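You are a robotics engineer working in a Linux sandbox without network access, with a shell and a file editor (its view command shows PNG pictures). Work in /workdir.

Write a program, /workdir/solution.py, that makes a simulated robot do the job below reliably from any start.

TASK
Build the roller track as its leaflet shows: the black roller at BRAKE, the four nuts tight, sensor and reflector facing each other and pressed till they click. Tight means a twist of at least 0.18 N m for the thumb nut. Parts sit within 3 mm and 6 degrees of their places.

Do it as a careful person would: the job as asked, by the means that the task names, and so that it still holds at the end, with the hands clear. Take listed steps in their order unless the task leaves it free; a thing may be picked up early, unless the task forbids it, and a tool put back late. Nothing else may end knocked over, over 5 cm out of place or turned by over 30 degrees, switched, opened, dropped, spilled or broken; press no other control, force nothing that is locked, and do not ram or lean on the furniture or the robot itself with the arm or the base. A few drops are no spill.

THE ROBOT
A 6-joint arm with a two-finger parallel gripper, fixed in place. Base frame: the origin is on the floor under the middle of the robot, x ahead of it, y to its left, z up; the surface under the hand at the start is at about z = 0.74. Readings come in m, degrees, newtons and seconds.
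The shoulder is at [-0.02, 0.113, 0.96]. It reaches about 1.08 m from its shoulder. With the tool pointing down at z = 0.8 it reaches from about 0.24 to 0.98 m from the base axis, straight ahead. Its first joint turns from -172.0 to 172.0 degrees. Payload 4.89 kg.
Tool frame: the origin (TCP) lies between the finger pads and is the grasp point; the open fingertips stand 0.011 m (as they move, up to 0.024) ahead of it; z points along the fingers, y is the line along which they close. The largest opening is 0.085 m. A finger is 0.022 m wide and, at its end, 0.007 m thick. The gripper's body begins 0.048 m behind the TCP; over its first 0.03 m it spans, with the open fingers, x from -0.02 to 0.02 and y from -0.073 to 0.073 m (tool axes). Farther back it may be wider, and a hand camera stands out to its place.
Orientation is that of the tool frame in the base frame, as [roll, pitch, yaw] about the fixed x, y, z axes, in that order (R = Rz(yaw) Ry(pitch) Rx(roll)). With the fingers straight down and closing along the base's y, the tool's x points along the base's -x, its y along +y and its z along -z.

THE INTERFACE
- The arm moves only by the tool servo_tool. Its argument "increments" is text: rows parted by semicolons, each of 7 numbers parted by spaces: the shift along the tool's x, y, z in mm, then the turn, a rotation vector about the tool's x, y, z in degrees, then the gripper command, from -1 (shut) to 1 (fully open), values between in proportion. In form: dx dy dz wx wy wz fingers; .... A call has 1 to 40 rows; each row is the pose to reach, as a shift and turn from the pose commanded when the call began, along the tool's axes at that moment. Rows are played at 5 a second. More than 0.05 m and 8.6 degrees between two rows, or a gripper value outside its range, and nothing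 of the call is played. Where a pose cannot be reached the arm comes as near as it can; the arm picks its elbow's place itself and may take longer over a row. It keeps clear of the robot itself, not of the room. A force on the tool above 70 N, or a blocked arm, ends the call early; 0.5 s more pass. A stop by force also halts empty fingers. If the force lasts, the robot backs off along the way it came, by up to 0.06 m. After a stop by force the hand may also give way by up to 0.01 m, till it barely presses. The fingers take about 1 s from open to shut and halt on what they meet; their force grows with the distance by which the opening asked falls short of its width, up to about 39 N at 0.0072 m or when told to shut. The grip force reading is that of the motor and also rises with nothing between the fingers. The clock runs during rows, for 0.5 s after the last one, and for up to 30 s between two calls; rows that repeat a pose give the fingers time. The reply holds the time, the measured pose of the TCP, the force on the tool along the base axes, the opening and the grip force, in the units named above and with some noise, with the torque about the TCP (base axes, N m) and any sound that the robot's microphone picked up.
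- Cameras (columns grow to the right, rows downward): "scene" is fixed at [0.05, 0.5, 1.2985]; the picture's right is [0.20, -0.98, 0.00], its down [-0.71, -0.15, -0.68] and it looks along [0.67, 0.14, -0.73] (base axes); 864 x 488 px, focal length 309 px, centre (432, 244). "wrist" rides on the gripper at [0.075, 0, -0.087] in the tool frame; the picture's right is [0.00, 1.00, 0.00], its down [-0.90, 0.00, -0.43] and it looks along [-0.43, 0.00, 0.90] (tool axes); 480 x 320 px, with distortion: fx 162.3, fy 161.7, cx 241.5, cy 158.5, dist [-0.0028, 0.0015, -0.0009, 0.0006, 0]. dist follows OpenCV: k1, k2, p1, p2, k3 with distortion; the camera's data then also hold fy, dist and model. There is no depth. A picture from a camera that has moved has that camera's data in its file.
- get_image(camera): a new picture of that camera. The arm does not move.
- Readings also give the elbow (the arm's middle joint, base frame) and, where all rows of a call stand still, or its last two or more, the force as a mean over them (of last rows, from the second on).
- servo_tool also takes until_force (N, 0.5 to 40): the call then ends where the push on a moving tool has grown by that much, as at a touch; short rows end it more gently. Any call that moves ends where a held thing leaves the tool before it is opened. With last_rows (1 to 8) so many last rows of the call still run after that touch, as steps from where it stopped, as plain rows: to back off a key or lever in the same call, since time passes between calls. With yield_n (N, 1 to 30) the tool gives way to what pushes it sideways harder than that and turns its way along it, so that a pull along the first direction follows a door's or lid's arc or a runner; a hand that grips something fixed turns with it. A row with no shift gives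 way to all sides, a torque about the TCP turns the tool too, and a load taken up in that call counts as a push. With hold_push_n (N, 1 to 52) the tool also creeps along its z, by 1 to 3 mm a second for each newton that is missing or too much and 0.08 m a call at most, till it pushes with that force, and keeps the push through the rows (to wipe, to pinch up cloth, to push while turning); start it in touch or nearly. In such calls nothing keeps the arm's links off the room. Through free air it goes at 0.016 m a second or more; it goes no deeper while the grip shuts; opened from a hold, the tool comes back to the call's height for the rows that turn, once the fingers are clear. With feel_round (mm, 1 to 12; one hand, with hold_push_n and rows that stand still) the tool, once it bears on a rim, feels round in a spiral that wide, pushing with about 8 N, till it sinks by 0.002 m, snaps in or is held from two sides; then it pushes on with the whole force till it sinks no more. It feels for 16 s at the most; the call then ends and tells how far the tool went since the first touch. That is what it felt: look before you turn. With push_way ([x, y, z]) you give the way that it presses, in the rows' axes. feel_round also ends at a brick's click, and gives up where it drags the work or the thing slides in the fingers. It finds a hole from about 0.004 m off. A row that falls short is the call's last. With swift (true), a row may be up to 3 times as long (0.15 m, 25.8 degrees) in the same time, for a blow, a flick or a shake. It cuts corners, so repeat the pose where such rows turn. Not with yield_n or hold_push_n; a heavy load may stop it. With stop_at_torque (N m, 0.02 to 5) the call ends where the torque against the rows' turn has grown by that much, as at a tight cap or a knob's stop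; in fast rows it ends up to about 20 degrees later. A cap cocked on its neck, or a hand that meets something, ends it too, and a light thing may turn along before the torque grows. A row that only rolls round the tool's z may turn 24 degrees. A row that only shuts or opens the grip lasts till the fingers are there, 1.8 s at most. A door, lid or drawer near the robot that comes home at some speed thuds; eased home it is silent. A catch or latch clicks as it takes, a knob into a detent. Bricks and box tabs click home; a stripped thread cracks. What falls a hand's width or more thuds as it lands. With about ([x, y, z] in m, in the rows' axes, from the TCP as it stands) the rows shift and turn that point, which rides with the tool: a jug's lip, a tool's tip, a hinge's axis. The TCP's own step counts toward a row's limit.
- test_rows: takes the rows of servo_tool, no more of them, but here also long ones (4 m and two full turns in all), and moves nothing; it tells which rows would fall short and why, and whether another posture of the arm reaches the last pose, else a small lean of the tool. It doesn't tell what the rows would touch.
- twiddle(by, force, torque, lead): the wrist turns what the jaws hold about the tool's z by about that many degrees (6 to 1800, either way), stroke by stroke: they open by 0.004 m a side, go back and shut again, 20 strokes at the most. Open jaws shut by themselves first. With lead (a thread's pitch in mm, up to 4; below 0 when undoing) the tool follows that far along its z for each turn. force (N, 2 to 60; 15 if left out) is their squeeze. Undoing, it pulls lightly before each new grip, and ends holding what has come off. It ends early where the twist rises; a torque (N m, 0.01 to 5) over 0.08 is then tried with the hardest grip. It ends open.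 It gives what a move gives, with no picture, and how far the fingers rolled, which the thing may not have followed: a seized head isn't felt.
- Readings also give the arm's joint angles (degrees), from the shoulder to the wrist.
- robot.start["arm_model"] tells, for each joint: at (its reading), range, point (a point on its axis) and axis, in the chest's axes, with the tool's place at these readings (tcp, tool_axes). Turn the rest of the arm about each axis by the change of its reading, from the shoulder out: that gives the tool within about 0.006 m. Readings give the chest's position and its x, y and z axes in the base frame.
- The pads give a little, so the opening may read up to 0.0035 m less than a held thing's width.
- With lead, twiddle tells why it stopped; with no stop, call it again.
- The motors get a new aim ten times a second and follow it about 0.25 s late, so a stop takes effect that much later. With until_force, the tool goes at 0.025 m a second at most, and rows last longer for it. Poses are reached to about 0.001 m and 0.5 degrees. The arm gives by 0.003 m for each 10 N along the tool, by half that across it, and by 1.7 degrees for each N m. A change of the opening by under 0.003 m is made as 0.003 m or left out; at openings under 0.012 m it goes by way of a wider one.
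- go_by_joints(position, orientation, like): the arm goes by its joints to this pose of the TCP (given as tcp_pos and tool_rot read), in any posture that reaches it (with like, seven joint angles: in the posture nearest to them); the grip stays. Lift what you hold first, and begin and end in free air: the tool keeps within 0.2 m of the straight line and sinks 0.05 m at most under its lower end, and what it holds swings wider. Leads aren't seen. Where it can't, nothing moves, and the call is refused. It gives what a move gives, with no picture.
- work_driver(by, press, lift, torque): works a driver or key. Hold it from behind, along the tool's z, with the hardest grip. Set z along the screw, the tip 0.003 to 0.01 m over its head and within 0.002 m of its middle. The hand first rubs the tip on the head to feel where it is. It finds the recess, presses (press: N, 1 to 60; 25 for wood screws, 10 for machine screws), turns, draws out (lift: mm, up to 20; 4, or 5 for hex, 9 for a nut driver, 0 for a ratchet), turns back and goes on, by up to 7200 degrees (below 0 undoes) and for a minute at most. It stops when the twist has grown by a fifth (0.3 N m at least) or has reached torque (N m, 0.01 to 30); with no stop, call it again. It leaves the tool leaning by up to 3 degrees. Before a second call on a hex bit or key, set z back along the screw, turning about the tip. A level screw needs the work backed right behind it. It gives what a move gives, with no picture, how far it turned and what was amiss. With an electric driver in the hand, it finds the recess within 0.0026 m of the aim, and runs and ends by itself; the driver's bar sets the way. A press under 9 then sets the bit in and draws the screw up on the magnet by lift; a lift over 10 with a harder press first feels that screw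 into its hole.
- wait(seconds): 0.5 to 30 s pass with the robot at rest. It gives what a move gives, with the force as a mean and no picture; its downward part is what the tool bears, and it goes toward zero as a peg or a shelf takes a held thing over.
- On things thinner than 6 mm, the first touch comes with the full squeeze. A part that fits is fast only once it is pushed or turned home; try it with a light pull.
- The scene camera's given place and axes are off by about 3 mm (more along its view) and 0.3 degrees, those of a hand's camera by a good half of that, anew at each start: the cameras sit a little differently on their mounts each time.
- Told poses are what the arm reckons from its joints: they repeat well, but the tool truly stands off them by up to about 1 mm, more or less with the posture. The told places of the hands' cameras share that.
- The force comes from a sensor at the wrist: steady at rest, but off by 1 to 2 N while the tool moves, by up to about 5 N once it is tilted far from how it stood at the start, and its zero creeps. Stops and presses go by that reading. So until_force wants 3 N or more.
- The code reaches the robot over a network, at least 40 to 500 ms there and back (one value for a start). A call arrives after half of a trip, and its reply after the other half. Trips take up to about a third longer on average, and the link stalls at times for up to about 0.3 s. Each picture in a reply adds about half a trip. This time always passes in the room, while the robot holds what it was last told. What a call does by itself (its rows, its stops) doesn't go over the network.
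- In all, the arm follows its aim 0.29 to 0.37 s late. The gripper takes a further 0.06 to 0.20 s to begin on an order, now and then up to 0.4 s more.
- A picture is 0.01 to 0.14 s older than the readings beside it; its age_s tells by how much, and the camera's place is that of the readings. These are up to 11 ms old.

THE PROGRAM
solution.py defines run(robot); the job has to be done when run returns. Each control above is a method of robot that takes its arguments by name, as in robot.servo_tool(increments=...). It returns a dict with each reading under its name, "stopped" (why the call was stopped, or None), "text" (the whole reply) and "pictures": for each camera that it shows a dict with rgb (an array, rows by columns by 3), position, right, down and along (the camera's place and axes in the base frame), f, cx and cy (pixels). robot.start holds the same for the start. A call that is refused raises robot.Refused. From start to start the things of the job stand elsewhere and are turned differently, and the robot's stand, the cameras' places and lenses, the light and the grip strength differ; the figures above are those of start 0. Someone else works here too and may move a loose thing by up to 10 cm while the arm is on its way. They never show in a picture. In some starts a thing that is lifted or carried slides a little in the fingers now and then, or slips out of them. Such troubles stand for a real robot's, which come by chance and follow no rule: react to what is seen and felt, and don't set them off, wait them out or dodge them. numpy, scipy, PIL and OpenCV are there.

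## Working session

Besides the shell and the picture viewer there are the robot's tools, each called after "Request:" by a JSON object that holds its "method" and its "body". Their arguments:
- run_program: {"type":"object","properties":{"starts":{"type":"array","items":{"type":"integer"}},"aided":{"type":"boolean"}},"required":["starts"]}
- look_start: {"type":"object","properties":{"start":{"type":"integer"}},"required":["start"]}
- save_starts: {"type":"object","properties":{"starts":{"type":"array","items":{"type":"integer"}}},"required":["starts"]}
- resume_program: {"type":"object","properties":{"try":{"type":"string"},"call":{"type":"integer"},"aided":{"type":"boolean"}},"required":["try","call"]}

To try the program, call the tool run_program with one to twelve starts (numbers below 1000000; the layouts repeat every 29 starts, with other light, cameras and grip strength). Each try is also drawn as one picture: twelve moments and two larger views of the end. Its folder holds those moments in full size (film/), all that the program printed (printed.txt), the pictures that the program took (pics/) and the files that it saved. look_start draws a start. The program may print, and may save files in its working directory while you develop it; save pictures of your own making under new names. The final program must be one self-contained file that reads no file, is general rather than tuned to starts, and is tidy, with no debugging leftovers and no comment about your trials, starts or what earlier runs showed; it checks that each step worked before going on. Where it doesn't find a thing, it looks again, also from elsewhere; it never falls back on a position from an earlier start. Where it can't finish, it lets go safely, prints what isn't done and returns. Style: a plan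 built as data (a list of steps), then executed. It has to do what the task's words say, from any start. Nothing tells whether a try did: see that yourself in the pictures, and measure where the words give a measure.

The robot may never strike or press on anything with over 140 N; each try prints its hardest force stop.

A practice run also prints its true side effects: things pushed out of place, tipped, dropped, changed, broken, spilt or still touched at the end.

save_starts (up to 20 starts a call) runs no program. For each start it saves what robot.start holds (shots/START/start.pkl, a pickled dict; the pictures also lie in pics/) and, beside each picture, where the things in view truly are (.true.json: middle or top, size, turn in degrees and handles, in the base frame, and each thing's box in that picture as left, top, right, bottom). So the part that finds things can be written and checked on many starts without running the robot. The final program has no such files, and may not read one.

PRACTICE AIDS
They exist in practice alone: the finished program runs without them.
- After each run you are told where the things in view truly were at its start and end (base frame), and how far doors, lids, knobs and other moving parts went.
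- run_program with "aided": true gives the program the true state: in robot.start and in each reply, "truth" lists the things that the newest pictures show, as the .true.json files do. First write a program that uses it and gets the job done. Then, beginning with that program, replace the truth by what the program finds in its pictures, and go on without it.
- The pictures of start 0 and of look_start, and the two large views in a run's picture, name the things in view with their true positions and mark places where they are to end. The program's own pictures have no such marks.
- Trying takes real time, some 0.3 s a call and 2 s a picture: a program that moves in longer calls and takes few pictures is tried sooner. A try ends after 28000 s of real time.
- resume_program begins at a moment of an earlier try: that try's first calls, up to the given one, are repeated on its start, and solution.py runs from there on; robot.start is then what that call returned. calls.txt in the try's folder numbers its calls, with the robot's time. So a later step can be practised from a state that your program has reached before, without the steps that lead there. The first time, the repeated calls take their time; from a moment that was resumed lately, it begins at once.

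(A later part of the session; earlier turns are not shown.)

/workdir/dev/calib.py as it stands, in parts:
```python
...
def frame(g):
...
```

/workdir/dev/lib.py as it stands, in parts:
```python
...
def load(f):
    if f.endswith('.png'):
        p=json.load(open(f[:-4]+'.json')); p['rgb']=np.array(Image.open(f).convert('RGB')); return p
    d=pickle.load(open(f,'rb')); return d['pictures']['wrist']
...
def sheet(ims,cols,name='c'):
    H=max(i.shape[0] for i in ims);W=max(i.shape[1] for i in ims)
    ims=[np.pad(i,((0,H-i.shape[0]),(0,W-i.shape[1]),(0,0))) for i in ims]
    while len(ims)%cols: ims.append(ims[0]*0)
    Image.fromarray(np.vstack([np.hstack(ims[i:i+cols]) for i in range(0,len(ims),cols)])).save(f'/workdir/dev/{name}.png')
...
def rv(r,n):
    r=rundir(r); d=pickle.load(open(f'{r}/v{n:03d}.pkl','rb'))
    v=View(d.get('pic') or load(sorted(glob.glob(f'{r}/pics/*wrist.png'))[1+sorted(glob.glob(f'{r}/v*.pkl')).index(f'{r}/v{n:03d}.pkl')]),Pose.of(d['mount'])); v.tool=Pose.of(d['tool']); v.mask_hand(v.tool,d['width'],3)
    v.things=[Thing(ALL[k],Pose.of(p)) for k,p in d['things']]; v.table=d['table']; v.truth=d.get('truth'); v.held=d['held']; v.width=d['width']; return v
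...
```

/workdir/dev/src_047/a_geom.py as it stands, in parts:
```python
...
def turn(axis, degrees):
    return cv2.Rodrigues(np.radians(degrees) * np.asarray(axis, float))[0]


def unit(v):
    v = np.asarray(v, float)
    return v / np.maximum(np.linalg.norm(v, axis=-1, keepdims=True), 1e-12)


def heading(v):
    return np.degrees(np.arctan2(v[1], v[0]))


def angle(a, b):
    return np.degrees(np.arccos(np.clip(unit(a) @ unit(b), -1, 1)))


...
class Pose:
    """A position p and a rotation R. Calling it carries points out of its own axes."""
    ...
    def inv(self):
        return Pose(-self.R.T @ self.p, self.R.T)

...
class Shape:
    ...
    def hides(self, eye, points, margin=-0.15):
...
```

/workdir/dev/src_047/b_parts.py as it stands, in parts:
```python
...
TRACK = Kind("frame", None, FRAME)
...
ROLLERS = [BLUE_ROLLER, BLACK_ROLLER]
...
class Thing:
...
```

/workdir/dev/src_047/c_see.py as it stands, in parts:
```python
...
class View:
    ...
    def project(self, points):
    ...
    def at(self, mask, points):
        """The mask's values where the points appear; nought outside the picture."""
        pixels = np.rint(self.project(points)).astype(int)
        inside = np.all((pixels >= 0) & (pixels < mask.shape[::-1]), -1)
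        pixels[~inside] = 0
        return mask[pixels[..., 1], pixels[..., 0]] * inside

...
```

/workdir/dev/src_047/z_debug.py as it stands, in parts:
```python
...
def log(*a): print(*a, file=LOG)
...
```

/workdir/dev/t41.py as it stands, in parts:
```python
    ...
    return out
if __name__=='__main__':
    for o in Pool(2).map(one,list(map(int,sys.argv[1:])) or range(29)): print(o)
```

Request:
{"method": "run_program", "body": {"starts": [0,1,4,6,7,8,10,12], "aided": true}}

```text
start 0: the program ran to its end; ended at 895 s after 405 calls; force stops 0; side effects: none; picture: runs/049_start0/film.png
truly, at the start (base frame, m): track frame middle [0.537, 0.594, 0.784], turned -45.0 degrees; black brake roller middle [0.337, 0.845, 0.761], turned -32.0 degrees; blue roller middle [0.235, 0.909, 0.761], turned -32.0 degrees; blue roller middle [0.286, 0.877, 0.761], turned -32.0 degrees; blue roller middle [0.388, 0.813, 0.761], turned -32.0 degrees; blue roller middle [0.722, 0.424, 0.761], turned -40.0 degrees; blue roller middle [0.769, 0.386, 0.761], turned -40.0 degrees; blue roller middle [0.815, 0.347, 0.761], turned -40.0 degrees; guide rail middle [0.375, 0.417, 0.748], turned -43.0 degrees; guide rail middle [0.456, 0.478, 0.748], turned -42.0 degrees; end stop middle [0.603, 0.167, 0.758], turned -47.0 degrees; thumb nut middle [0.179, 0.547, 0.747], turned -147.0 degrees; thumb nut middle [0.631, 0.126, 0.747], turned 108.0 degrees; thumb nut middle [0.31, 0.631, 0.747], turned -115.0 degrees; thumb nut middle [0.735, 0.276, 0.747], turned 18.0 degrees; light sensor middle [0.584, 0.337, 0.751], turned -131.0 degrees
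truly, at the end (base frame, m): track frame middle [0.537, 0.594, 0.784], turned -45.0 degrees; black brake roller middle [0.434, 0.698, 0.787], turned -45.0 degrees; blue roller middle [0.627, 0.502, 0.787], turned -45.0 degrees; blue roller middle [0.563, 0.566, 0.787], turned -45.0 degrees; blue roller middle [0.499, 0.633, 0.787], turned -45.0 degrees; blue roller middle [0.466, 0.665, 0.787], turned -45.0 degrees; blue roller middle [0.531, 0.6, 0.787], turned -45.0 degrees; blue roller middle [0.595, 0.535, 0.787], turned -45.0 degrees; guide rail middle [0.489, 0.558, 0.808], turned -45.0 degrees; guide rail middle [0.574, 0.642, 0.808], turned -45.0 degrees; end stop middle [0.712, 0.327, 0.749], turned -147.0 degrees; thumb nut middle [0.42, 0.537, 0.753], turned -31.0 degrees; thumb nut middle [0.631, 0.126, 0.747], turned 108.0 degrees; thumb nut middle [0.409, 0.597, 0.747], turned 87.0 degrees; thumb nut middle [0.575, 0.61, 0.771], turned 43.0 degrees; light sensor middle [0.574, 0.367, 0.75], turned 25.0 degrees
The roller track is built.

start 1: the program ran to its end; ended at 1063 s after 471 calls; force stops 0; side effects: rt nut on the floor; rt nut on the floor; rt nut on the floor; picture: runs/049_start1/film.png
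truly, at the start (base frame, m): track frame middle [0.576, 0.683, 0.784], turned -47.0 degrees; black brake roller middle [0.268, 0.886, 0.761], turned -7.0 degrees; blue roller middle [0.149, 0.9, 0.761], turned -7.0 degrees; blue roller middle [0.209, 0.893, 0.761], turned -7.0 degrees; blue roller middle [0.328, 0.879, 0.761], turned -7.0 degrees; blue roller middle [0.813, 0.538, 0.761], turned -42.0 degrees; blue roller middle [0.857, 0.498, 0.761], turned -42.0 degrees; blue roller middle [0.902, 0.458, 0.761], turned -42.0 degrees; guide rail middle [0.4, 0.513, 0.748], turned -44.0 degrees; guide rail middle [0.464, 0.542, 0.748], turned 128.0 degrees; end stop middle [0.524, 0.356, 0.758], turned -66.0 degrees; thumb nut middle [0.28, 0.705, 0.747], turned -65.0 degrees; thumb nut middle [0.644, 0.349, 0.747], turned -66.0 degrees; thumb nut middle [0.244, 0.646, 0.747], turned 127.0 degrees; thumb nut middle [0.77, 0.354, 0.747], turned 84.0 degrees; light sensor middle [0.694, 0.396, 0.751], turned 25.0 degrees
truly, at the end (base frame, m): track frame middle [0.552, 0.65, 0.784], turned -47.0 degrees; black brake roller middle [0.452, 0.755, 0.787], turned -47.0 degrees; blue roller middle [0.642, 0.555, 0.787], turned -47.0 degrees; blue roller middle [0.61, 0.589, 0.787], turned -47.0 degrees; blue roller middle [0.547, 0.655, 0.787], turned -47.0 degrees; blue roller middle [0.484, 0.722, 0.787], turned -47.0 degrees; blue roller middle [0.578, 0.622, 0.787], turned -46.0 degrees; blue roller middle [0.515, 0.688, 0.787], turned -47.0 degrees; guide rail middle [0.503, 0.614, 0.808], turned -47.0 degrees; guide rail middle [0.59, 0.697, 0.808], turned 134.0 degrees; end stop middle [0.597, 0.421, 0.749], turned -172.0 degrees; thumb nut middle [0.584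, 0.463, 0.75], turned -78.0 degrees; light sensor middle [0.422, 0.525, 0.75], turned 28.0 degrees; reflector middle [0.29, 0.555, 0.75], turned -40.0 degrees; roller cradle middle [0.858, 0.498, 0.75], turned -42.0 degrees; roller track leaflet middle [0.762, 0.851, 0.873], turned -43.0 degrees
The roller track is built.

start 4: the program ran to its end; ended at 1202 s after 485 calls; force stops 0; side effects: none; picture: runs/049_start4/film.png
truly, at the start (base frame, m): track frame middle [0.704, 0.518, 0.784], turned -48.0 degrees; black brake roller middle [0.501, 0.755, 0.761], turned -32.0 degrees; blue roller middle [0.4, 0.819, 0.761], turned -32.0 degrees; blue roller middle [0.451, 0.787, 0.761], turned -32.0 degrees; blue roller middle [0.552, 0.722, 0.761], turned -32.0 degrees; blue roller middle [0.931, 0.384, 0.761], turned -48.0 degrees; blue roller middle [0.971, 0.34, 0.761], turned -48.0 degrees; blue roller middle [1.011, 0.296, 0.761], turned -48.0 degrees; guide rail middle [0.511, 0.389, 0.748], turned -43.0 degrees; guide rail middle [0.503, 0.479, 0.748], turned -45.0 degrees; end stop middle [0.808, 0.033, 0.758], turned 37.0 degrees; thumb nut middle [0.359, 0.524, 0.747], turned -66.0 degrees; thumb nut middle [0.859, 0.124, 0.747], turned -107.0 degrees; thumb nut middle [0.403, 0.68, 0.747], turned 172.0 degrees; thumb nut middle [0.765, 0.161, 0.747], turned 3.0 degrees; light sensor middle [0.743, 0.266, 0.751], turned -175.0 degrees
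truly, at the end (base frame, m): track frame middle [0.688, 0.507, 0.784], turned -48.0 degrees; black brake roller middle [0.59, 0.615, 0.787], turned -48.0 degrees; blue roller middle [0.776, 0.411, 0.787], turned -48.0 degrees; blue roller middle [0.744, 0.445, 0.787], turned -48.0 degrees; blue roller middle [0.714, 0.478, 0.787], turned -48.0 degrees; blue roller middle [0.683, 0.513, 0.787], turned -48.0 degrees; blue roller middle [0.651, 0.546, 0.787], turned -48.0 degrees; blue roller middle [0.62, 0.581, 0.787], turned -48.0 degrees; guide rail middle [0.638, 0.473, 0.808], turned -48.0 degrees; guide rail middle [0.728, 0.553, 0.808], turned -48.0 degrees; end stop middle [0.853, 0.301, 0.749], turned -29.0 degrees; thumb nut middle [0.937, 0.303, 0.751], turned 153.0 degrees; thumb nut middle [0.575, 0.657, 0.753], turned -178.0 degrees; thumb nut middle [0.577, 0.365, 0.747], turned -51.0 degrees; light sensor middle [0.597, 0.415, 0.762], turned -61.0 degrees; reflector middle [0.535, 0.52, 0.751], turned 121.0 degrees
drop: stopped in row 8: the held thing left the tool
The roller track is built.

start 6: the program ran to its end; ended at 1041 s after 434 calls; force stops 0; side effects: none; picture: runs/049_start6/film.png
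truly, at the start (base frame, m): track frame middle [0.558, 0.537, 0.784], turned -39.0 degrees; black brake roller middle [0.364, 0.831, 0.761], turned -61.0 degrees; blue roller middle [0.307, 0.936, 0.761], turned -61.0 degrees; blue roller middle [0.335, 0.884, 0.761], turned -61.0 degrees; blue roller middle [0.393, 0.778, 0.761], turned -61.0 degrees; blue roller middle [0.778, 0.362, 0.761], turned -67.0 degrees; blue roller middle [0.801, 0.307, 0.761], turned -67.0 degrees; blue roller middle [0.824, 0.251, 0.761], turned -67.0 degrees; guide rail middle [0.432, 0.31, 0.748], turned -40.0 degrees; guide rail middle [0.419, 0.454, 0.748], turned -43.0 degrees; end stop middle [0.702, 0.123, 0.758], turned 134.0 degrees; thumb nut middle [0.247, 0.549, 0.747], turned 121.0 degrees; thumb nut middle [0.891, 0.149, 0.747], turned 135.0 degrees; thumb nut middle [0.306, 0.49, 0.747], turned 173.0 degrees; thumb nut middle [0.669, 0.173, 0.747], turned 11.0 degrees; light sensor middle [0.656, 0.298, 0.751], turned 72.0 degrees
truly, at the end (base frame, m): 
drop: the fingers missed the thumb nut
The roller track is built.

start 7: the program ran to its end; ended at 1126 s after 431 calls; force stops 0; side effects: none; picture: runs/049_start7/film.png
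truly, at the start (base frame, m): track frame middle [0.536, 0.656, 0.784], turned -49.0 degrees; black brake roller middle [0.19, 0.805, 0.761], turned -67.0 degrees; blue roller middle [0.143, 0.915, 0.761], turned -67.0 degrees; blue roller middle [0.166, 0.86, 0.761], turned -67.0 degrees; blue roller middle [0.213, 0.749, 0.761], turned -67.0 degrees; blue roller middle [0.711, 0.456, 0.761], turned -43.0 degrees; blue roller middle [0.755, 0.415, 0.761], turned -43.0 degrees; blue roller middle [0.799, 0.373, 0.761], turned -43.0 degrees; guide rail middle [0.319, 0.523, 0.748], turned 137.0 degrees; guide rail middle [0.426, 0.525, 0.748], turned -44.0 degrees; end stop middle [0.737, 0.242, 0.758], turned -79.0 degrees; thumb nut middle [0.111, 0.665, 0.747], turned -148.0 degrees; thumb nut middle [0.604, 0.337, 0.747], turned -131.0 degrees; thumb nut middle [0.287, 0.693, 0.747], turned -118.0 degrees; thumb nut middle [0.634, 0.226, 0.747], turned 24.0 degrees; light sensor middle [0.556, 0.368, 0.751], turned 113.0 degrees
truly, at the end (base frame, m): 
The roller track is built.

start 8: the program ran to its end; ended at 1308 s after 488 calls; force stops 0; side effects: rt sensor on the floor; picture: runs/049_start8/film.png
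truly, at the start (base frame, m): track frame middle [0.676, 0.582, 0.784], turned -44.0 degrees; black brake roller middle [0.417, 0.774, 0.761], turned -37.0 degrees; blue roller middle [0.321, 0.845, 0.761], turned -37.0 degrees; blue roller middle [0.369, 0.809, 0.761], turned -37.0 degrees; blue roller middle [0.466, 0.738, 0.761], turned -37.0 degrees; blue roller middle [0.923, 0.46, 0.761], turned -31.0 degrees; blue roller middle [0.974, 0.429, 0.761], turned -31.0 degrees; blue roller middle [1.026, 0.397, 0.761], turned -31.0 degrees; guide rail middle [0.585, 0.346, 0.748], turned -56.0 degrees; guide rail middle [0.428, 0.413, 0.748], turned -45.0 degrees; end stop middle [0.763, 0.153, 0.758], turned 47.0 degrees; thumb nut middle [0.418, 0.498, 0.747], turned 5.0 degrees; thumb nut middle [0.849, 0.1, 0.747], turned -151.0 degrees; thumb nut middle [0.487, 0.577, 0.747], turned -35.0 degrees; thumb nut middle [0.881, 0.213, 0.747], turned -56.0 degrees; light sensor middle [0.764, 0.326, 0.751], turned -50.0 degrees
truly, at the end (base frame, m): track frame middle [0.648, 0.554, 0.784], turned -44.0 degrees; black brake roller middle [0.543, 0.656, 0.787], turned -43.0 degrees; blue roller middle [0.743, 0.466, 0.787], turned -44.0 degrees; blue roller middle [0.709, 0.498, 0.787], turned -44.0 degrees; blue roller middle [0.676, 0.529, 0.787], turned -44.0 degrees; blue roller middle [0.575, 0.623, 0.787], turned -44.0 degrees; blue roller middle [0.642, 0.559, 0.787], turned -43.0 degrees; blue roller middle [0.609, 0.593, 0.787], turned -43.0 degrees; guide rail middle [0.683, 0.604, 0.808], turned -44.0 degrees; guide rail middle [0.6, 0.517, 0.808], turned -44.0 degrees; end stop middle [0.821, 0.354, 0.749], turned -102.0 degrees; thumb nut middle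 [0.548, 0.513, 0.747], turned -140.0 degrees; thumb nut middle [0.723, 0.26, 0.753], turned 143.0 degrees; thumb nut middle [0.524, 0.546, 0.753], turned 51.0 degrees; thumb nut middle [0.63, 0.58, 0.802], turned 137.0 degrees; reflector middle [0.666, 0.551, 0.8], turned -43.0 degrees
lay in the blue roller 2: the blue roller sits badly in the fingers
The roller track is built.

start 10: the program ran to its end; ended at 862 s after 390 calls; force stops 0; side effects: none; picture: runs/049_start10/film.png
truly, at the start (base frame, m): track frame middle [0.674, 0.529, 0.784], turned -46.0 degrees; black brake roller middle [0.463, 0.793, 0.761], turned -44.0 degrees; blue roller middle [0.377, 0.876, 0.761], turned -44.0 degrees; blue roller middle [0.42, 0.835, 0.761], turned -44.0 degrees; blue roller middle [0.506, 0.751, 0.761], turned -44.0 degrees; blue roller middle [0.891, 0.391, 0.761], turned -38.0 degrees; blue roller middle [0.939, 0.354, 0.761], turned -38.0 degrees; blue roller middle [0.986, 0.317, 0.761], turned -38.0 degrees; guide rail middle [0.487, 0.417, 0.748], turned -52.0 degrees; guide rail middle [0.608, 0.407, 0.748], turned -46.0 degrees; end stop middle [0.725, 0.185, 0.758], turned -38.0 degrees; thumb nut middle [0.325, 0.546, 0.747], turned 84.0 degrees; thumb nut middle [0.794, 0.105, 0.747], turned -94.0 degrees; thumb nut middle [0.386, 0.646, 0.747], turned -170.0 degrees; thumb nut middle [0.847, 0.149, 0.747], turned -30.0 degrees; light sensor middle [0.854, 0.26, 0.751], turned 131.0 degrees
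truly, at the end (base frame, m): 
The roller track is built.

start 12: the program ran to its end; ended at 909 s after 403 calls; force stops 0; side effects: none; picture: runs/049_start12/film.png
truly, at the start (base frame, m): track frame middle [0.56, 0.605, 0.784], turned -38.0 degrees; black brake roller middle [0.343, 0.829, 0.761], turned -75.0 degrees; blue roller middle [0.311, 0.944, 0.761], turned -75.0 degrees; blue roller middle [0.327, 0.886, 0.761], turned -75.0 degrees; blue roller middle [0.358, 0.771, 0.761], turned -75.0 degrees; blue roller middle [0.734, 0.419, 0.761], turned -18.0 degrees; blue roller middle [0.791, 0.401, 0.761], turned -18.0 degrees; blue roller middle [0.848, 0.383, 0.761], turned -18.0 degrees; guide rail middle [0.437, 0.413, 0.748], turned 139.0 degrees; guide rail middle [0.431, 0.504, 0.748], turned -40.0 degrees; end stop middle [0.63, 0.205, 0.758], turned -54.0 degrees; thumb nut middle [0.219, 0.623, 0.747], turned -15.0 degrees; thumb nut middle [0.714, 0.159, 0.747], turned 156.0 degrees; thumb nut middle [0.247, 0.673, 0.747], turned -163.0 degrees; thumb nut middle [0.791, 0.243, 0.747], turned 4.0 degrees; light sensor middle [0.631, 0.336, 0.751], turned -25.0 degrees
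truly, at the end (base frame, m): track frame middle [0.56, 0.605, 0.784], turned -38.0 degrees; black brake roller middle [0.445, 0.694, 0.787], turned -38.0 degrees; blue roller middle [0.482, 0.668, 0.787], turned -38.0 degrees; blue roller middle [0.662, 0.525, 0.787], turned -38.0 degrees; blue roller middle [0.555, 0.61, 0.787], turned -38.0 degrees; blue roller middle [0.519, 0.639, 0.787], turned -38.0 degrees; blue roller middle [0.591, 0.582, 0.787], turned -38.0 degrees; blue roller middle [0.626, 0.554, 0.787], turned -38.0 degrees; guide rail middle [0.516, 0.564, 0.808], turned 142.0 degrees; guide rail middle [0.591, 0.657, 0.808], turned -38.0 degrees; end stop middle [0.678, 0.422, 0.758], turned -40.0 degrees; thumb nut middle [0.6, 0.314, 0.753], turned -58.0 degrees; thumb nut middle [0.714, 0.159, 0.747], turned 156.0 degrees; thumb nut middle [0.447, 0.56, 0.75], turned -144.0 degrees; thumb nut middle [0.739, 0.401, 0.751], turned 21.0 degrees; light sensor middle [0.396, 0.495, 0.75], turned -73.0 degrees
The roller track is built.
```

```bash
cd /workdir; grep -H "^DROP" runs/049_*/log.txt | sed 's/runs.049_start//; s/.log.txt.DROP//; s/thumb //; s/(.thumb., /(/g' | cut -c1-200; grep -l Traceback runs/049_*/log.txt
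```

```text
0 nut [-144.  -86.  164.] [209, 211, 213, 215, 217] [([-189, -136, 8], -71, 0)]
0 nut [-25.  32. 164.] [233, 235, 237, 239, 241] [([-189, -137, 8], -71, 0), ([14, 38, 32], 89, 94)]
0 nut [ 80. -79. 164.] [257, 259, 261, 263, 265] [([-43, -123, 14], 15, 90), ([-189, -137, 8], -71, 0), ([14, 39, 32], 89, 94)]
0 nut [-27. -30. 164.] [281, 283, 285, 287, 289] [([-43, -123, 14], 15, 90), ([-93, -89, 8], 133, 180), ([14, 39, 32], 89, 94)]
0 end stop [168.  -1. 164.] [305, 307, 309, 311, 313] [('end s', [312, -62, 10], -101, 90)]
0 reflector [ 27. -84. 164.] [352, 354, 356, 358, 360] []
0 sensor [ 61. -87. 164.] [397, 399, 401, 403, 405] [('light', [187, -132, 11], 71, 81)]
1 nut [-137.  -89.  164.] [212, 214, 216, 218, 220] [([-229, -160, 8], -18, 0), ([280, -140, 8], -19, 0)]
1 nut [-168.  -34.  164.] [236, 238, 240, 242, 244] [([280, -140, 8], -19, 0)]
1 nut [107. -60. 164.] [260, 262, 264, 266, 268] [([156, -105, 11], -31, 40)]
1 nut [107.  59. 164.] [284, 286, 288, 290, 292] [([156, -105, 11], -31, 40)]
1 end stop [175. -64. 164.] [310, 312, 314, 316, 318] [('end s', [196, -124, 10], -125, 90)]
1 reflector [ 38. -10. 164.] [397, 399, 401, 403, 405] []
1 sensor [ 35. -95. 164.] [463, 465, 467, 469, 471] [('light', [0, -180, 11], 75, 81)]
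10 nut [-155.  -72.  164.] [211, 213, 215, 217, 219] []
10 nut [-176.  -58.  164.] [235, 237, 239, 241, 243] [([-198, -95, 7], -64, 180)]
10 nut [138. -76. 164.] [261, 263, 265, 267, 269] [([-198, -95, 7], -64, 180), ([197, 19, 7], 54, 180)]
10 nut [136.  40. 164.] [285, 287, 289, 291, 293] [([-198, -95, 7], -64, 180), ([196, 27, 7], 59, 180), ([232, -15, 7], -108, 180)]
10 end stop [168.  -0. 164.] [311, 313, 315, 317, 319] [('end s', [167, -143, 9], 69, 90)]
10 reflector [179. -34. 164.] [337, 339, 341, 343, 345] []
10 sensor [ 56. -95. 164.] [382, 384, 386, 388, 390] []
12 nut [-178.  -87.  164.] [203, 205, 207, 209, 211] [([-278, -197, 7], 23, 0), ([-244, -119, 7], -132, 0)]
12 nut [-123.   60.  164.] [227, 229, 231, 233, 235] [([99, -158, 13], 169, 90), ([-244, -119, 7], -132, 0)]
12 nut [-21. -82. 164.] [251, 253, 255, 257, 259] [([99, -158, 13], 169, 90), ([-60, -105, 10], -106, 40)]
12 nut [188.   5. 164.] [277, 279, 281, 283, 285] [([99, -158, 13], 169, 90), ([-60, -105, 10], -106, 40), ([268, -49, 11], 59, 0)]
12 end stop [168.   0. 164.] [303, 305, 307, 309, 311] [('end s', [207, -70, 18], -2, 0)]
12 reflector [ 27. -39. 164.] [350, 352, 354, 356, 358] []
12 sensor [ 61. -86. 164.] [395, 397, 399, 401, 403] [('light', [-60, -187, 10], -35, 81)]
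4 nut [-123.  -60.  164.] [214, 216, 218, 220, 222] [([-320, -94, 7], -140, 0), ([31, -177, 7], -3, 180)]
4 nut [-123.   60.  164.] [238, 240, 242, 244, 246] [([-187, 18, 13], -130, 63), ([30, -177, 7], -3, 180)]
4 nut [139. -68. 164.] [262, 264, 266, 268, 270] [([318, 48, 11], -159, 164), ([-187, 18, 13], -130, 63), ([31, -177, 7], -3, 180)]
4 nut [ 54.  15. 164.] [286, 288, 290, 292, 294] [([-25, -33, 7], 117, 0), ([318, 48, 11], -159, 164), ([-187, 18, 13], -130, 63), ([30, -177, 7], -3, 180)]
4 end stop [188. -17. 164.] [310, 312, 314, 316, 318] [('end s', [263, -16, 9], 19, 90)]
4 reflector [-58. -37. 164.] [406, 408, 410, 412, 414] []
4 sensor [ 61. -86. 164.] [477, 479, 481, 483, 485] [('light', [7, -129, 22], -13, 0)]
6 nut [-123.  -61.  164.] [204, 206, 208, 210, 212] [([-250, -184, 7], 160, 0), ([-146, -125, 7], -157, 0)]
6 nut [-143.  -95.  164.] [252, 254, 256, 258, 260] [([-141, -126, 11], -139, 42)]
6 nut [ 51. -91. 164.] [276, 278, 280, 282, 284] [([-4, -122, 7], 165, 0), ([-141, -126, 11], -139, 42)]
6 nut [ 44. -44. 164.] [308, 310, 312, 314, 316] []
6 end stop [169.   0. 164.] [334, 336, 338, 340, 342] []
6 reflector [ 62.  86. 164.] [360, 362, 364, 366, 368] []
6 sensor [ 62. -86. 164.] [426, 428, 430, 432, 434] []
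7 nut [-140.  -85.  164.] [206, 208, 210, 212, 214] []
7 nut [-123.   59.  164.] [232, 234, 236, 238, 240] []
7 nut [138. -76. 164.] [256, 258, 260, 262, 264] []
7 nut [  8. -32. 164.] [280, 282, 284, 286, 288] []
7 end stop [168.  -0. 164.] [304, 306, 308, 310, 312] []
7 reflector [ 40. -13. 164.] [349, 351, 353, 355, 357] []
7 sensor [ 61. -86. 164.] [423, 425, 427, 429, 431] []
8 nut [-131.  -94.  106.] [257, 259, 261, 263, 265] [([-128, -199, 7], 49, 0), ([-85, -91, 13], 95, 90)]
8 nut [-123.   60.  164.] [283, 285, 287, 289, 291] [([-85, -91, 13], 95, 90), ([-31, 7, 62], 180, 90)]
8 nut [171. -84. 164.] [307, 309, 311, 313, 315] [([257, -161, 13], -173, 90), ([-84, -91, 13], 95, 90), ([-31, 7, 62], 180, 90)]
8 nut [ 47. -51. 164.] [341, 343, 345, 347, 349] [([-44, -98, 7], -96, 0), ([257, -160, 13], -173, 90), ([-85, -91, 13], 95, 90), ([-31, 7, 62], 180, 90)]
8 end stop [168.   1. 164.] [365, 367, 369, 371, 373] [('end s', [263, -25, 9], -58, 90)]
8 reflector [ 51.  74. 164.] [435, 437, 439, 441, 443] []
8 sensor [ 57. -93. 164.] [480, 482, 484, 486, 488] [('light', [-218, -114, -729], -11, 90)]
```

```bash
cd /workdir/dev; rm -f c.png; cat > t52.py <<'E'
from lib import *
ims=[]
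for s,n in ((0,209),(1,212),(4,214),(6,204),(7,206),(8,257),(10,211),(12,203)):
    v=rv(f'049_start{s}',n); F=v.things[0].pose
    if F.R[:,1]@F.p<0: F=F*Pose(R=turn(Z,180))
    g=np.stack(np.meshgrid(np.arange(-260,260,1.),np.arange(220,40,-1.),[0]),-1)[:,:,0]
    px=v.project(F(g)).astype(np.float32)
    im=cv2.remap(v.rgb,px,None,cv2.INTER_LINEAR).clip(0,255).astype(np.uint8)
    for y in (130,150,170): im[220-y,::4]=(255,0,255)
    ims.append(cv2.resize(im,None,fx=1.4,fy=1.4))
sheet(ims,2)
E
python3 t52.py; cd ..; python3 - <<'E'
import glob,json,numpy as np
for f in sorted(glob.glob('/workdir/shots/*/pics/*.true.json')):
    d=json.load(open(f)); d=d if isinstance(d,list) else d.get('things')
    L=[t for t in d if 'leaflet' in t['name']]; F=[t for t in d if 'frame' in t['name']]
    if L and F:
        a=np.radians(F[0]['yaw']); R=np.array([[np.cos(a),np.sin(a)],[-np.sin(a),np.cos(a)]])
        print(f[15:30],np.round(1000*R@(np.array(L[0]['centre'])-F[0]['centre'])[:2]),L[0]['size'],L[0]['yaw']-F[0]['yaw'],L[0]['tilt'])
E
```

```text
(no output)
```

View /workdir/dev/c.png

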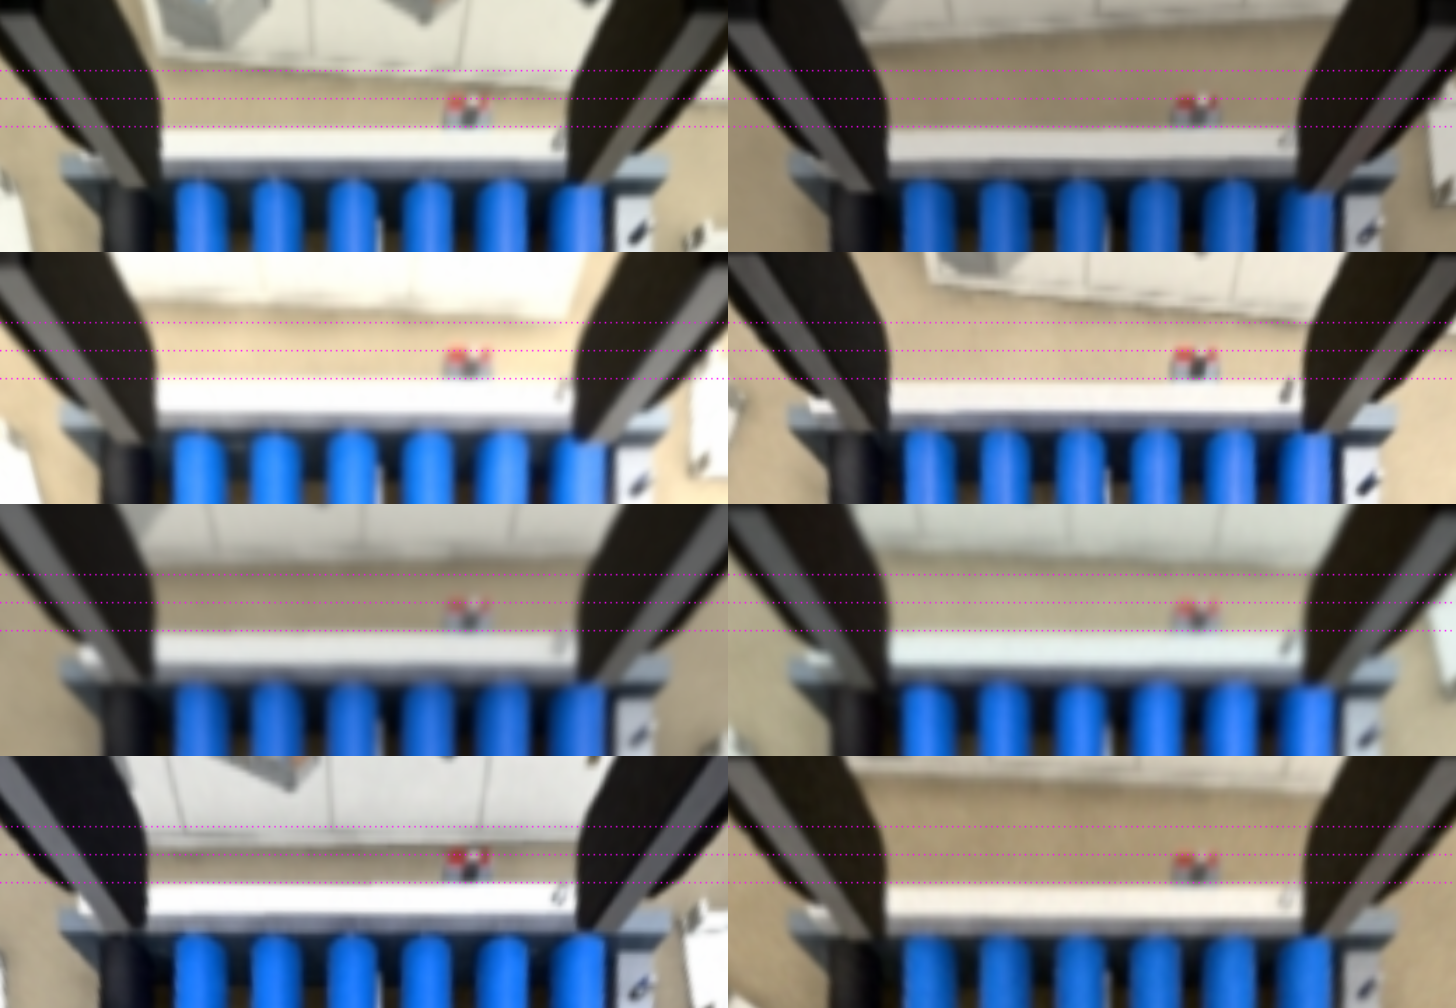

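```bash
cd /workdir/dev; cat > t53.py <<'E'
from lib import *
import re,ast
from scipy import ndimage
def stray_spots(views, kind, frame, seated):
    cell = 4
    grid = np.mgrid[-300:301:cell, -140:141:cell, 0:101:cell].transpose(1, 2, 3, 0)
    masks = [cv2.morphologyEx(view.colours[kind.colour].astype(np.uint8), cv2.MORPH_CLOSE, np.ones((5, 5))) > 0 for view in views]
    solid = sum(view.at(mask & view.free, frame(grid)) for view, mask in zip(views, masks)) >= 2
    for view, mask in zip(views, masks):
        points = frame(grid[solid])
        refuted = view.at(~mask & view.free, points)
        for thing in [Thing(TRACK, frame)] + seated:
            refuted[refuted] = ~thing.kind.shape.hides(thing.pose.inv(view.eye.p), thing.pose.inv(points[refuted]), 1)
        solid[solid] = ~refuted
    core = ndimage.distance_transform_edt(solid, cell) > TH
    for thing in seated:
        core &= np.linalg.norm(thing.pose.inv(frame(grid))[..., ::2], axis=-1) > 24
    labels, n = ndimage.label(core, np.ones((3,3,3)))
    out = []
    for i in range(1, n + 1):
        points = frame(grid[labels == i])
        if len(points) < 20: continue
        axis = np.linalg.svd(points - points.mean(0), full_matrices=False)[2][0]
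        length = np.ptp(points @ axis)
        side = unit(np.cross(axis, Z))
        out.append((len(points), length, Pose(points.mean(0), np.c_[side, axis, np.cross(side, axis)])))
    return sorted(out, key=lambda o: -o[0])
TH = 9
if __name__=='__main__':
  for f in sorted(glob.glob('/workdir/runs/048_*/log.txt')):
    r=f.split('/')[-2]
    for l in open(f):
        if not l.startswith('DROP'): continue
        ns=ast.literal_eval(re.search(r'\] (\[\d+,.*?\])',l).group(1)); truth=l[l.index('] [(')+2:].strip() if '] [(' in l else ''
        vs=[rv(r,n) for n in ns]; F=vs[-1].things[0].pose
        seated=[t for t in vs[-1].things[1:] if abs(F.inv(t.pose.p)[2]-46.7)<.1]
        print(r,len(seated),truth)
        for kind in ROLLERS:
            t=time.time()
            for n,length,p in stray_spots(vs,kind,F,seated)[:4]:
                q=F.inv*p; print('     ',kind.name[:5],n,round(length),np.round(q.p),round(heading(q.R[:,1])-90)%180,round(angle(q.R[:,1],Z)),round(time.time()-t,1))
E
python3 t53.py 2>&1 | cut -c1-150
```

```text
048_start0 1 [('blue ', [195, 10, 16], 0, 90)]
      blue  536 122 [-264.   57.   20.] 29 72 0.1
      blue  439 127 [281.   4.  53.] 136 128 0.1
      black 4582 389 [-36.  55.  19.] 96 89 0.2
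048_start0 1 [('blue ', [-224, 33, 18], -140, 93), ('blue ', [195, 10, 16], 0, 90)]
      blue  456 109 [-229.   40.   15.] 41 86 0.2
      blue  452 127 [281.   3.  53.] 136 128 0.2
      black 4603 390 [-35.  55.  19.] 95 89 0.2
048_start1 1 [('blue ', [-85, -2, 16], -135, 90)]
      blue  470 127 [259.  98.  26.] 138 130 0.1
      blue  442 91 [-87.   1.  15.] 45 88 0.1
      blue  115 45 [-292.  -21.   40.] 42 100 0.1
      blue  41 48 [296.  96.  43.] 4 96 0.1
      black 4603 357 [-38.  54.  21.] 96 89 0.2
048_start1 1 [('blue ', [193, 84, 16], -171, 90), ('blue ', [-85, -3, 16], -135, 90)]
      blue  451 94 [-87.   2.  15.] 45 89 0.1
      blue  117 45 [-292.  -20.   41.] 19 63 0.1
      blue  49 49 [296.  94.  43.] 2 97 0.1
      blue  36 39 [191. 127.  10.] 133 131 0.1
      black 4466 357 [-38.  54.  20.] 96 89 0.2
      black 25 37 [ 282. -139.    8.] 93 132 0.2
048_start10 3 [('blue ', [195, 42, 15], -180, 90)]
      blue  579 132 [-92.  49.  10.] 155 93 0.2
      blue  511 106 [-281.   43.   18.] 12 98 0.2
      black 2211 216 [67. 63. 21.] 88 89 0.2
      black 885 137 [-165.   23.   11.] 8 90 0.2
      black 33 46 [-283. -122.   10.] 92 47 0.2
048_start10 3 [('blue ', [-224, 43, 15], 2, 90), ('blue ', [195, 42, 15], -180, 90)]
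      blue  592 133 [-92.  48.  10.] 155 93 0.2
      blue  479 91 [-227.   48.   12.] 4 93 0.2
      black 2202 212 [69. 63. 21.] 88 89 0.2
      black 900 135 [-164.   23.   11.] 9 90 0.2
      black 32 46 [-284. -122.   10.] 91 47 0.2
048_start11 3 [('blue ', [130, 2, 46], -180, 90)]
      blue  576 132 [-90.  51.  10.] 151 95 0.2
      blue  408 106 [132.   9.  46.] 177 96 0.2
      blue  119 88 [168.  38.   4.] 3 92 0.2
      black 1730 153 [45. 64. 21.] 87 88 0.2
      black 997 137 [-164.   23.   11.] 7 90 0.2
      black 35 40 [-281. -132.    9.] 96 42 0.2
      black 21 18 [-126.   39.   68.] 2 128 0.2
048_start11 3 [('blue ', [130, 2, 46], -180, 90), ('blue ', [280, -198, 14], 52, 90)]
      blue  557 143 [141.  16.  35.] 157 116 0.2
      blue  544 132 [-90.  50.  10.] 153 94 0.2
      black 1693 156 [43. 65. 20.] 87 88 0.2
      black 1016 141 [-164.   24.   11.] 8 90 0.2
      black 32 34 [-282. -132.    8.] 96 43 0.2
048_start2 5 [('blue ', [-32, -1, 65], -180, 90)]
      blue  3998 191 [-31. -33.  11.] 82 91 0.2
      blue  1512 93 [-31.   2.  81.] 6 84 0.2
      black 1071 146 [121. -61.  23.] 81 108 0.2
      black 914 141 [-164.  -21.   11.] 172 90 0.2
      black 34 25 [-127.   40.   70.] 177 21 0.2
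048_start2 5 [('blue ', [-32, -1, 65], -180, 90)]
      blue  4047 189 [-31. -33.  11.] 86 90 0.2
      blue  1556 93 [-30.   1.  81.] 6 84 0.2
      blue  647 116 [257.  30.  20.] 21 76 0.2
      black 1044 149 [121. -61.  23.] 81 108 0.2
      black 939 142 [-164.  -21.   11.] 170 90 0.2
      black 31 25 [-127.   40.   69.] 172 23 0.2
      black 29 24 [-126.  -28.   67.] 1 92 0.2
048_start3 1 
      blue  619 152 [-280.  -45.   43.] 142 56 0.1
      blue  602 110 [-242.  -55.   20.] 170 75 0.1
      blue  479 100 [285. -11.  27.] 18 83 0.1
      black 4494 389 [-38. -53.  19.] 83 89 0.2
048_start3 1 [('blue ', [-241, -32, 50], 177, 90)]
      blue  3633 200 [-245.  -47.   34.] 140 55 0.1
      blue  505 98 [285. -12.  27.] 16 84 0.1
      black 4468 386 [-36. -54.  19.] 84 88 0.2
048_start4 2 [('blue ', [63, -4, 21], 58, 97)]
      blue  483 85 [61. -3. 18.] 53 97 0.2
      blue  372 103 [-256.   55.   20.] 25 80 0.2
      blue  260 98 [257.  98.  19.] 153 116 0.2
      blue  67 30 [-112.   64.    9.] 15 157 0.2
      black 2798 272 [33. 64. 21.] 89 90 0.2
      black 879 137 [-165.   21.   11.] 8 90 0.2
048_start4 2 [('blue ', [219, 60, 15], -179, 90), ('blue ', [63, -4, 21], 58, 97)]
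      blue  482 85 [61. -3. 19.] 53 98 0.2
      blue  394 103 [-256.   53.   20.] 25 80 0.2
      blue  281 81 [221.  57.  10.] 174 98 0.2
      blue  63 28 [-113.   64.    9.] 17 20 0.2
      black 2815 264 [32. 64. 21.] 89 90 0.2
      black 865 138 [-164.   21.   11.] 9 90 0.2
      black 22 18 [-126.   40.   69.] 179 120 0.2
048_start5 3 [('blue ', [-119, -39, 76], -137, 91)]
      blue  1519 154 [-124.    3.   12.] 147 93 0.2
      blue  542 91 [-115.  -39.   81.] 45 100 0.2
      black 1948 212 [61. 64. 20.] 88 90 0.2
      black 308 76 [-169.   60.   12.] 41 83 0.2
      black 75 30 [-164.  -52.   10.] 81 24 0.2
048_start5 3 [('blue ', [-119, -39, 76], -137, 91), ('blue ', [232, 22, 15], 6, 90)]
      blue  1512 154 [-124.    1.   12.] 148 92 0.2
      blue  537 91 [-115.  -39.   80.] 45 100 0.2
      blue  440 93 [236.  27.  12.] 4 93 0.2
      black 1915 200 [62. 64. 20.] 88 89 0.2
      black 325 78 [-168.   60.   11.] 42 83 0.2
      black 74 31 [-165.  -51.   10.] 89 28 0.2
048_start6 4 [('blue ', [208, -10, 15], 179, 90)]
      blue  913 146 [-60.  53.  10.] 110 92 0.2
      blue  75 56 [216.  15.   6.] 2 94 0.2
      black 1734 177 [86. 63. 22.] 90 93 0.2
      black 1120 145 [-163.   23.   11.] 8 91 0.2
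048_start6 4 [('blue ', [260, 29, 15], -28, 90), ('blue ', [196, -11, 15], 0, 90)]
      blue  1011 133 [-57.  51.  10.] 97 91 0.2
      blue  422 109 [265.  36.  14.] 146 96 0.2
      black 1767 178 [86. 63. 21.] 91 93 0.2
      black 1101 141 [-163.   24.   11.] 8 91 0.2
048_start7 0 [('black', [-205, -72, 15], -9, 90)]
      blue  894 152 [254.   1.  35.] 124 134 0.1
      blue  433 104 [282.  -6.  66.] 123 132 0.1
      black 3607 372 [-4. 64. 21.] 90 90 0.2
      black 454 76 [-204.  -90.   19.] 91 37 0.2
048_start7 0 [('black', [-205, -72, 15], -9, 90), ('blue ', [197, 8, 15], -179, 90)]
      blue  410 104 [283.  -6.  64.] 124 132 0.1
      black 3744 368 [-4. 64. 21.] 90 90 0.2
      black 454 90 [-204.  -90.   19.] 99 38 0.2
048_start8 0 [('black', [-203, -1, 15], -12, 90)]
      blue  633 153 [261. 104.  33.] 132 132 0.1
      blue  570 108 [280.  86.  74.] 133 127 0.1
      blue  482 105 [-261.    6.   20.] 15 82 0.1
      black 3355 388 [-12.  65.  21.] 90 90 0.1
      black 475 87 [-206.   -7.   16.] 158 87 0.1
048_start8 0 [('black', [-203, -1, 15], -12, 90), ('blue ', [188, 85, 15], 60, 90)]
      blue  475 113 [-262.    6.   19.] 14 83 0.1
      blue  335 76 [274. 116.  18.] 137 127 0.1
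      blue  126 65 [219.  69.  15.] 129 137 0.1
      black 3205 364 [-18.  65.  21.] 90 90 0.1
      black 521 89 [-205.   -3.   14.] 165 93 0.1
048_start9 3 [('blue ', [122, 0, 62], -6, 86)]
      blue  498 127 [-91.  49.  10.] 152 95 0.2
      blue  335 100 [124.   7.  60.] 170 98 0.2
      blue  116 84 [168.  40.   4.] 2 93 0.2
      black 1469 152 [44. 64. 20.] 88 88 0.2
      black 1076 137 [-163.   23.   10.] 8 91 0.2
048_start9 3 [('blue ', [122, 0, 62], -6, 86), ('blue ', [196, -4, 16], 0, 90)]
      blue  535 129 [-92.  49.  10.] 153 94 0.2
      blue  339 99 [124.   7.  60.] 170 97 0.2
      blue  96 84 [170.  38.   3.] 179 93 0.2
      black 1579 157 [44. 65. 20.] 87 88 0.2
      black 1059 137 [-164.   25.   11.] 8 90 0.2
```

```bash
cd /workdir/dev; cat ed.py; cat t41.py | head -40
```

```text
def sub(p,*pairs):
    p='/workdir/src/'+p; s=open(p).read()
    for a,b in zip(pairs[::2],pairs[1::2]):
        assert s.count(a)>=1,(p,a); s=s.replace(a,b)
    open(p,'w').write(s)
def repl(p,start,end,new):
    p='/workdir/src/'+p; s=open(p).read(); i=s.index(start); j=s.index(end,i+len(start)) if end else len(s)
    open(p,'w').write(s[:i]+new+s[j:])
# reach over all layouts, from the truth
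from lib import *
import types
from multiprocessing import Pool
def log(*a): pass
def one(s):
    T=json.load(open(glob.glob(f'/workdir/shots/{s}/pics/*scene.true.json')[0])); T=T if isinstance(T,list) else T.get('things',T)
    B=Builder(types.SimpleNamespace(start=pickle.load(open(f'/workdir/shots/{s}/start.pkl','rb')))); b,arm=B.bench,B.arm
    K={'black':BLACK_ROLLER,'blue':BLUE_ROLLER,'guide':RAIL,'end':END_STOP,'thumb':NUT}
    for t in T:
        c=1000*np.array(t['centre']); k=t['name'].split()[0]; R=turn(Z,t['yaw'])
        if k=='track': b.frame=b.front=Pose([*c[:2],740],R)
        elif k in K: b.loose.append(Thing(K[k],Pose(c,R)))
    b.fixtures.append(Thing(LEAFLET,b.front))
    farthest = [(x, y, STUD_TOP + 45) for x, y in STUDS] + [(PEG_X, y, PEG_TOP + 60) for y in (-PEG_Y, PEG_Y)]
    ex=max(arm.posture(Pose(p, down(0)))[0] for p in b.frame(farthest)) - arm.STRETCH
    if ex>-6: b.frame=b.frame+(min(ex+14,47)-4)*unit((arm.shoulder-b.frame.p)*(1,1,0))
    st=[max(arm.posture(Pose(b.frame((x,y,z)),down(0)))[0] for x,y in P) for P,z in ((STUDS,102),(STUDS,125),([(PEG_X,PEG_Y)],105),([(PEG_X,PEG_Y)],135))]
    out=f'{s} ex {ex:.0f} stud/peg {np.round(st)}'
    seats={x[2].kind:x[2] for x in plan() if len(x)>2 and x[0]!="lay in the blue roller 6"}
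    for t in sorted(b.loose,key=lambda t:-np.linalg.norm((t.pose.p-arm.shoulder)[:2]))[:4]:
        if np.linalg.norm((t.pose.p-arm.shoulder)[:2])<860: break
        ch=B.route(t,seats[t.kind])
        out+=f' | {t.kind.name[:5]} '+(str([(round(angle((p*g.tool).R[:,2],-Z)),round(arm.posture(p*g.tool)[0]),g.cost) for p,g in ch]) if ch else 'NONE')
    return out
if __name__=='__main__':
    for o in Pool(2).map(one,list(map(int,sys.argv[1:])) or range(29)): print(o)
```

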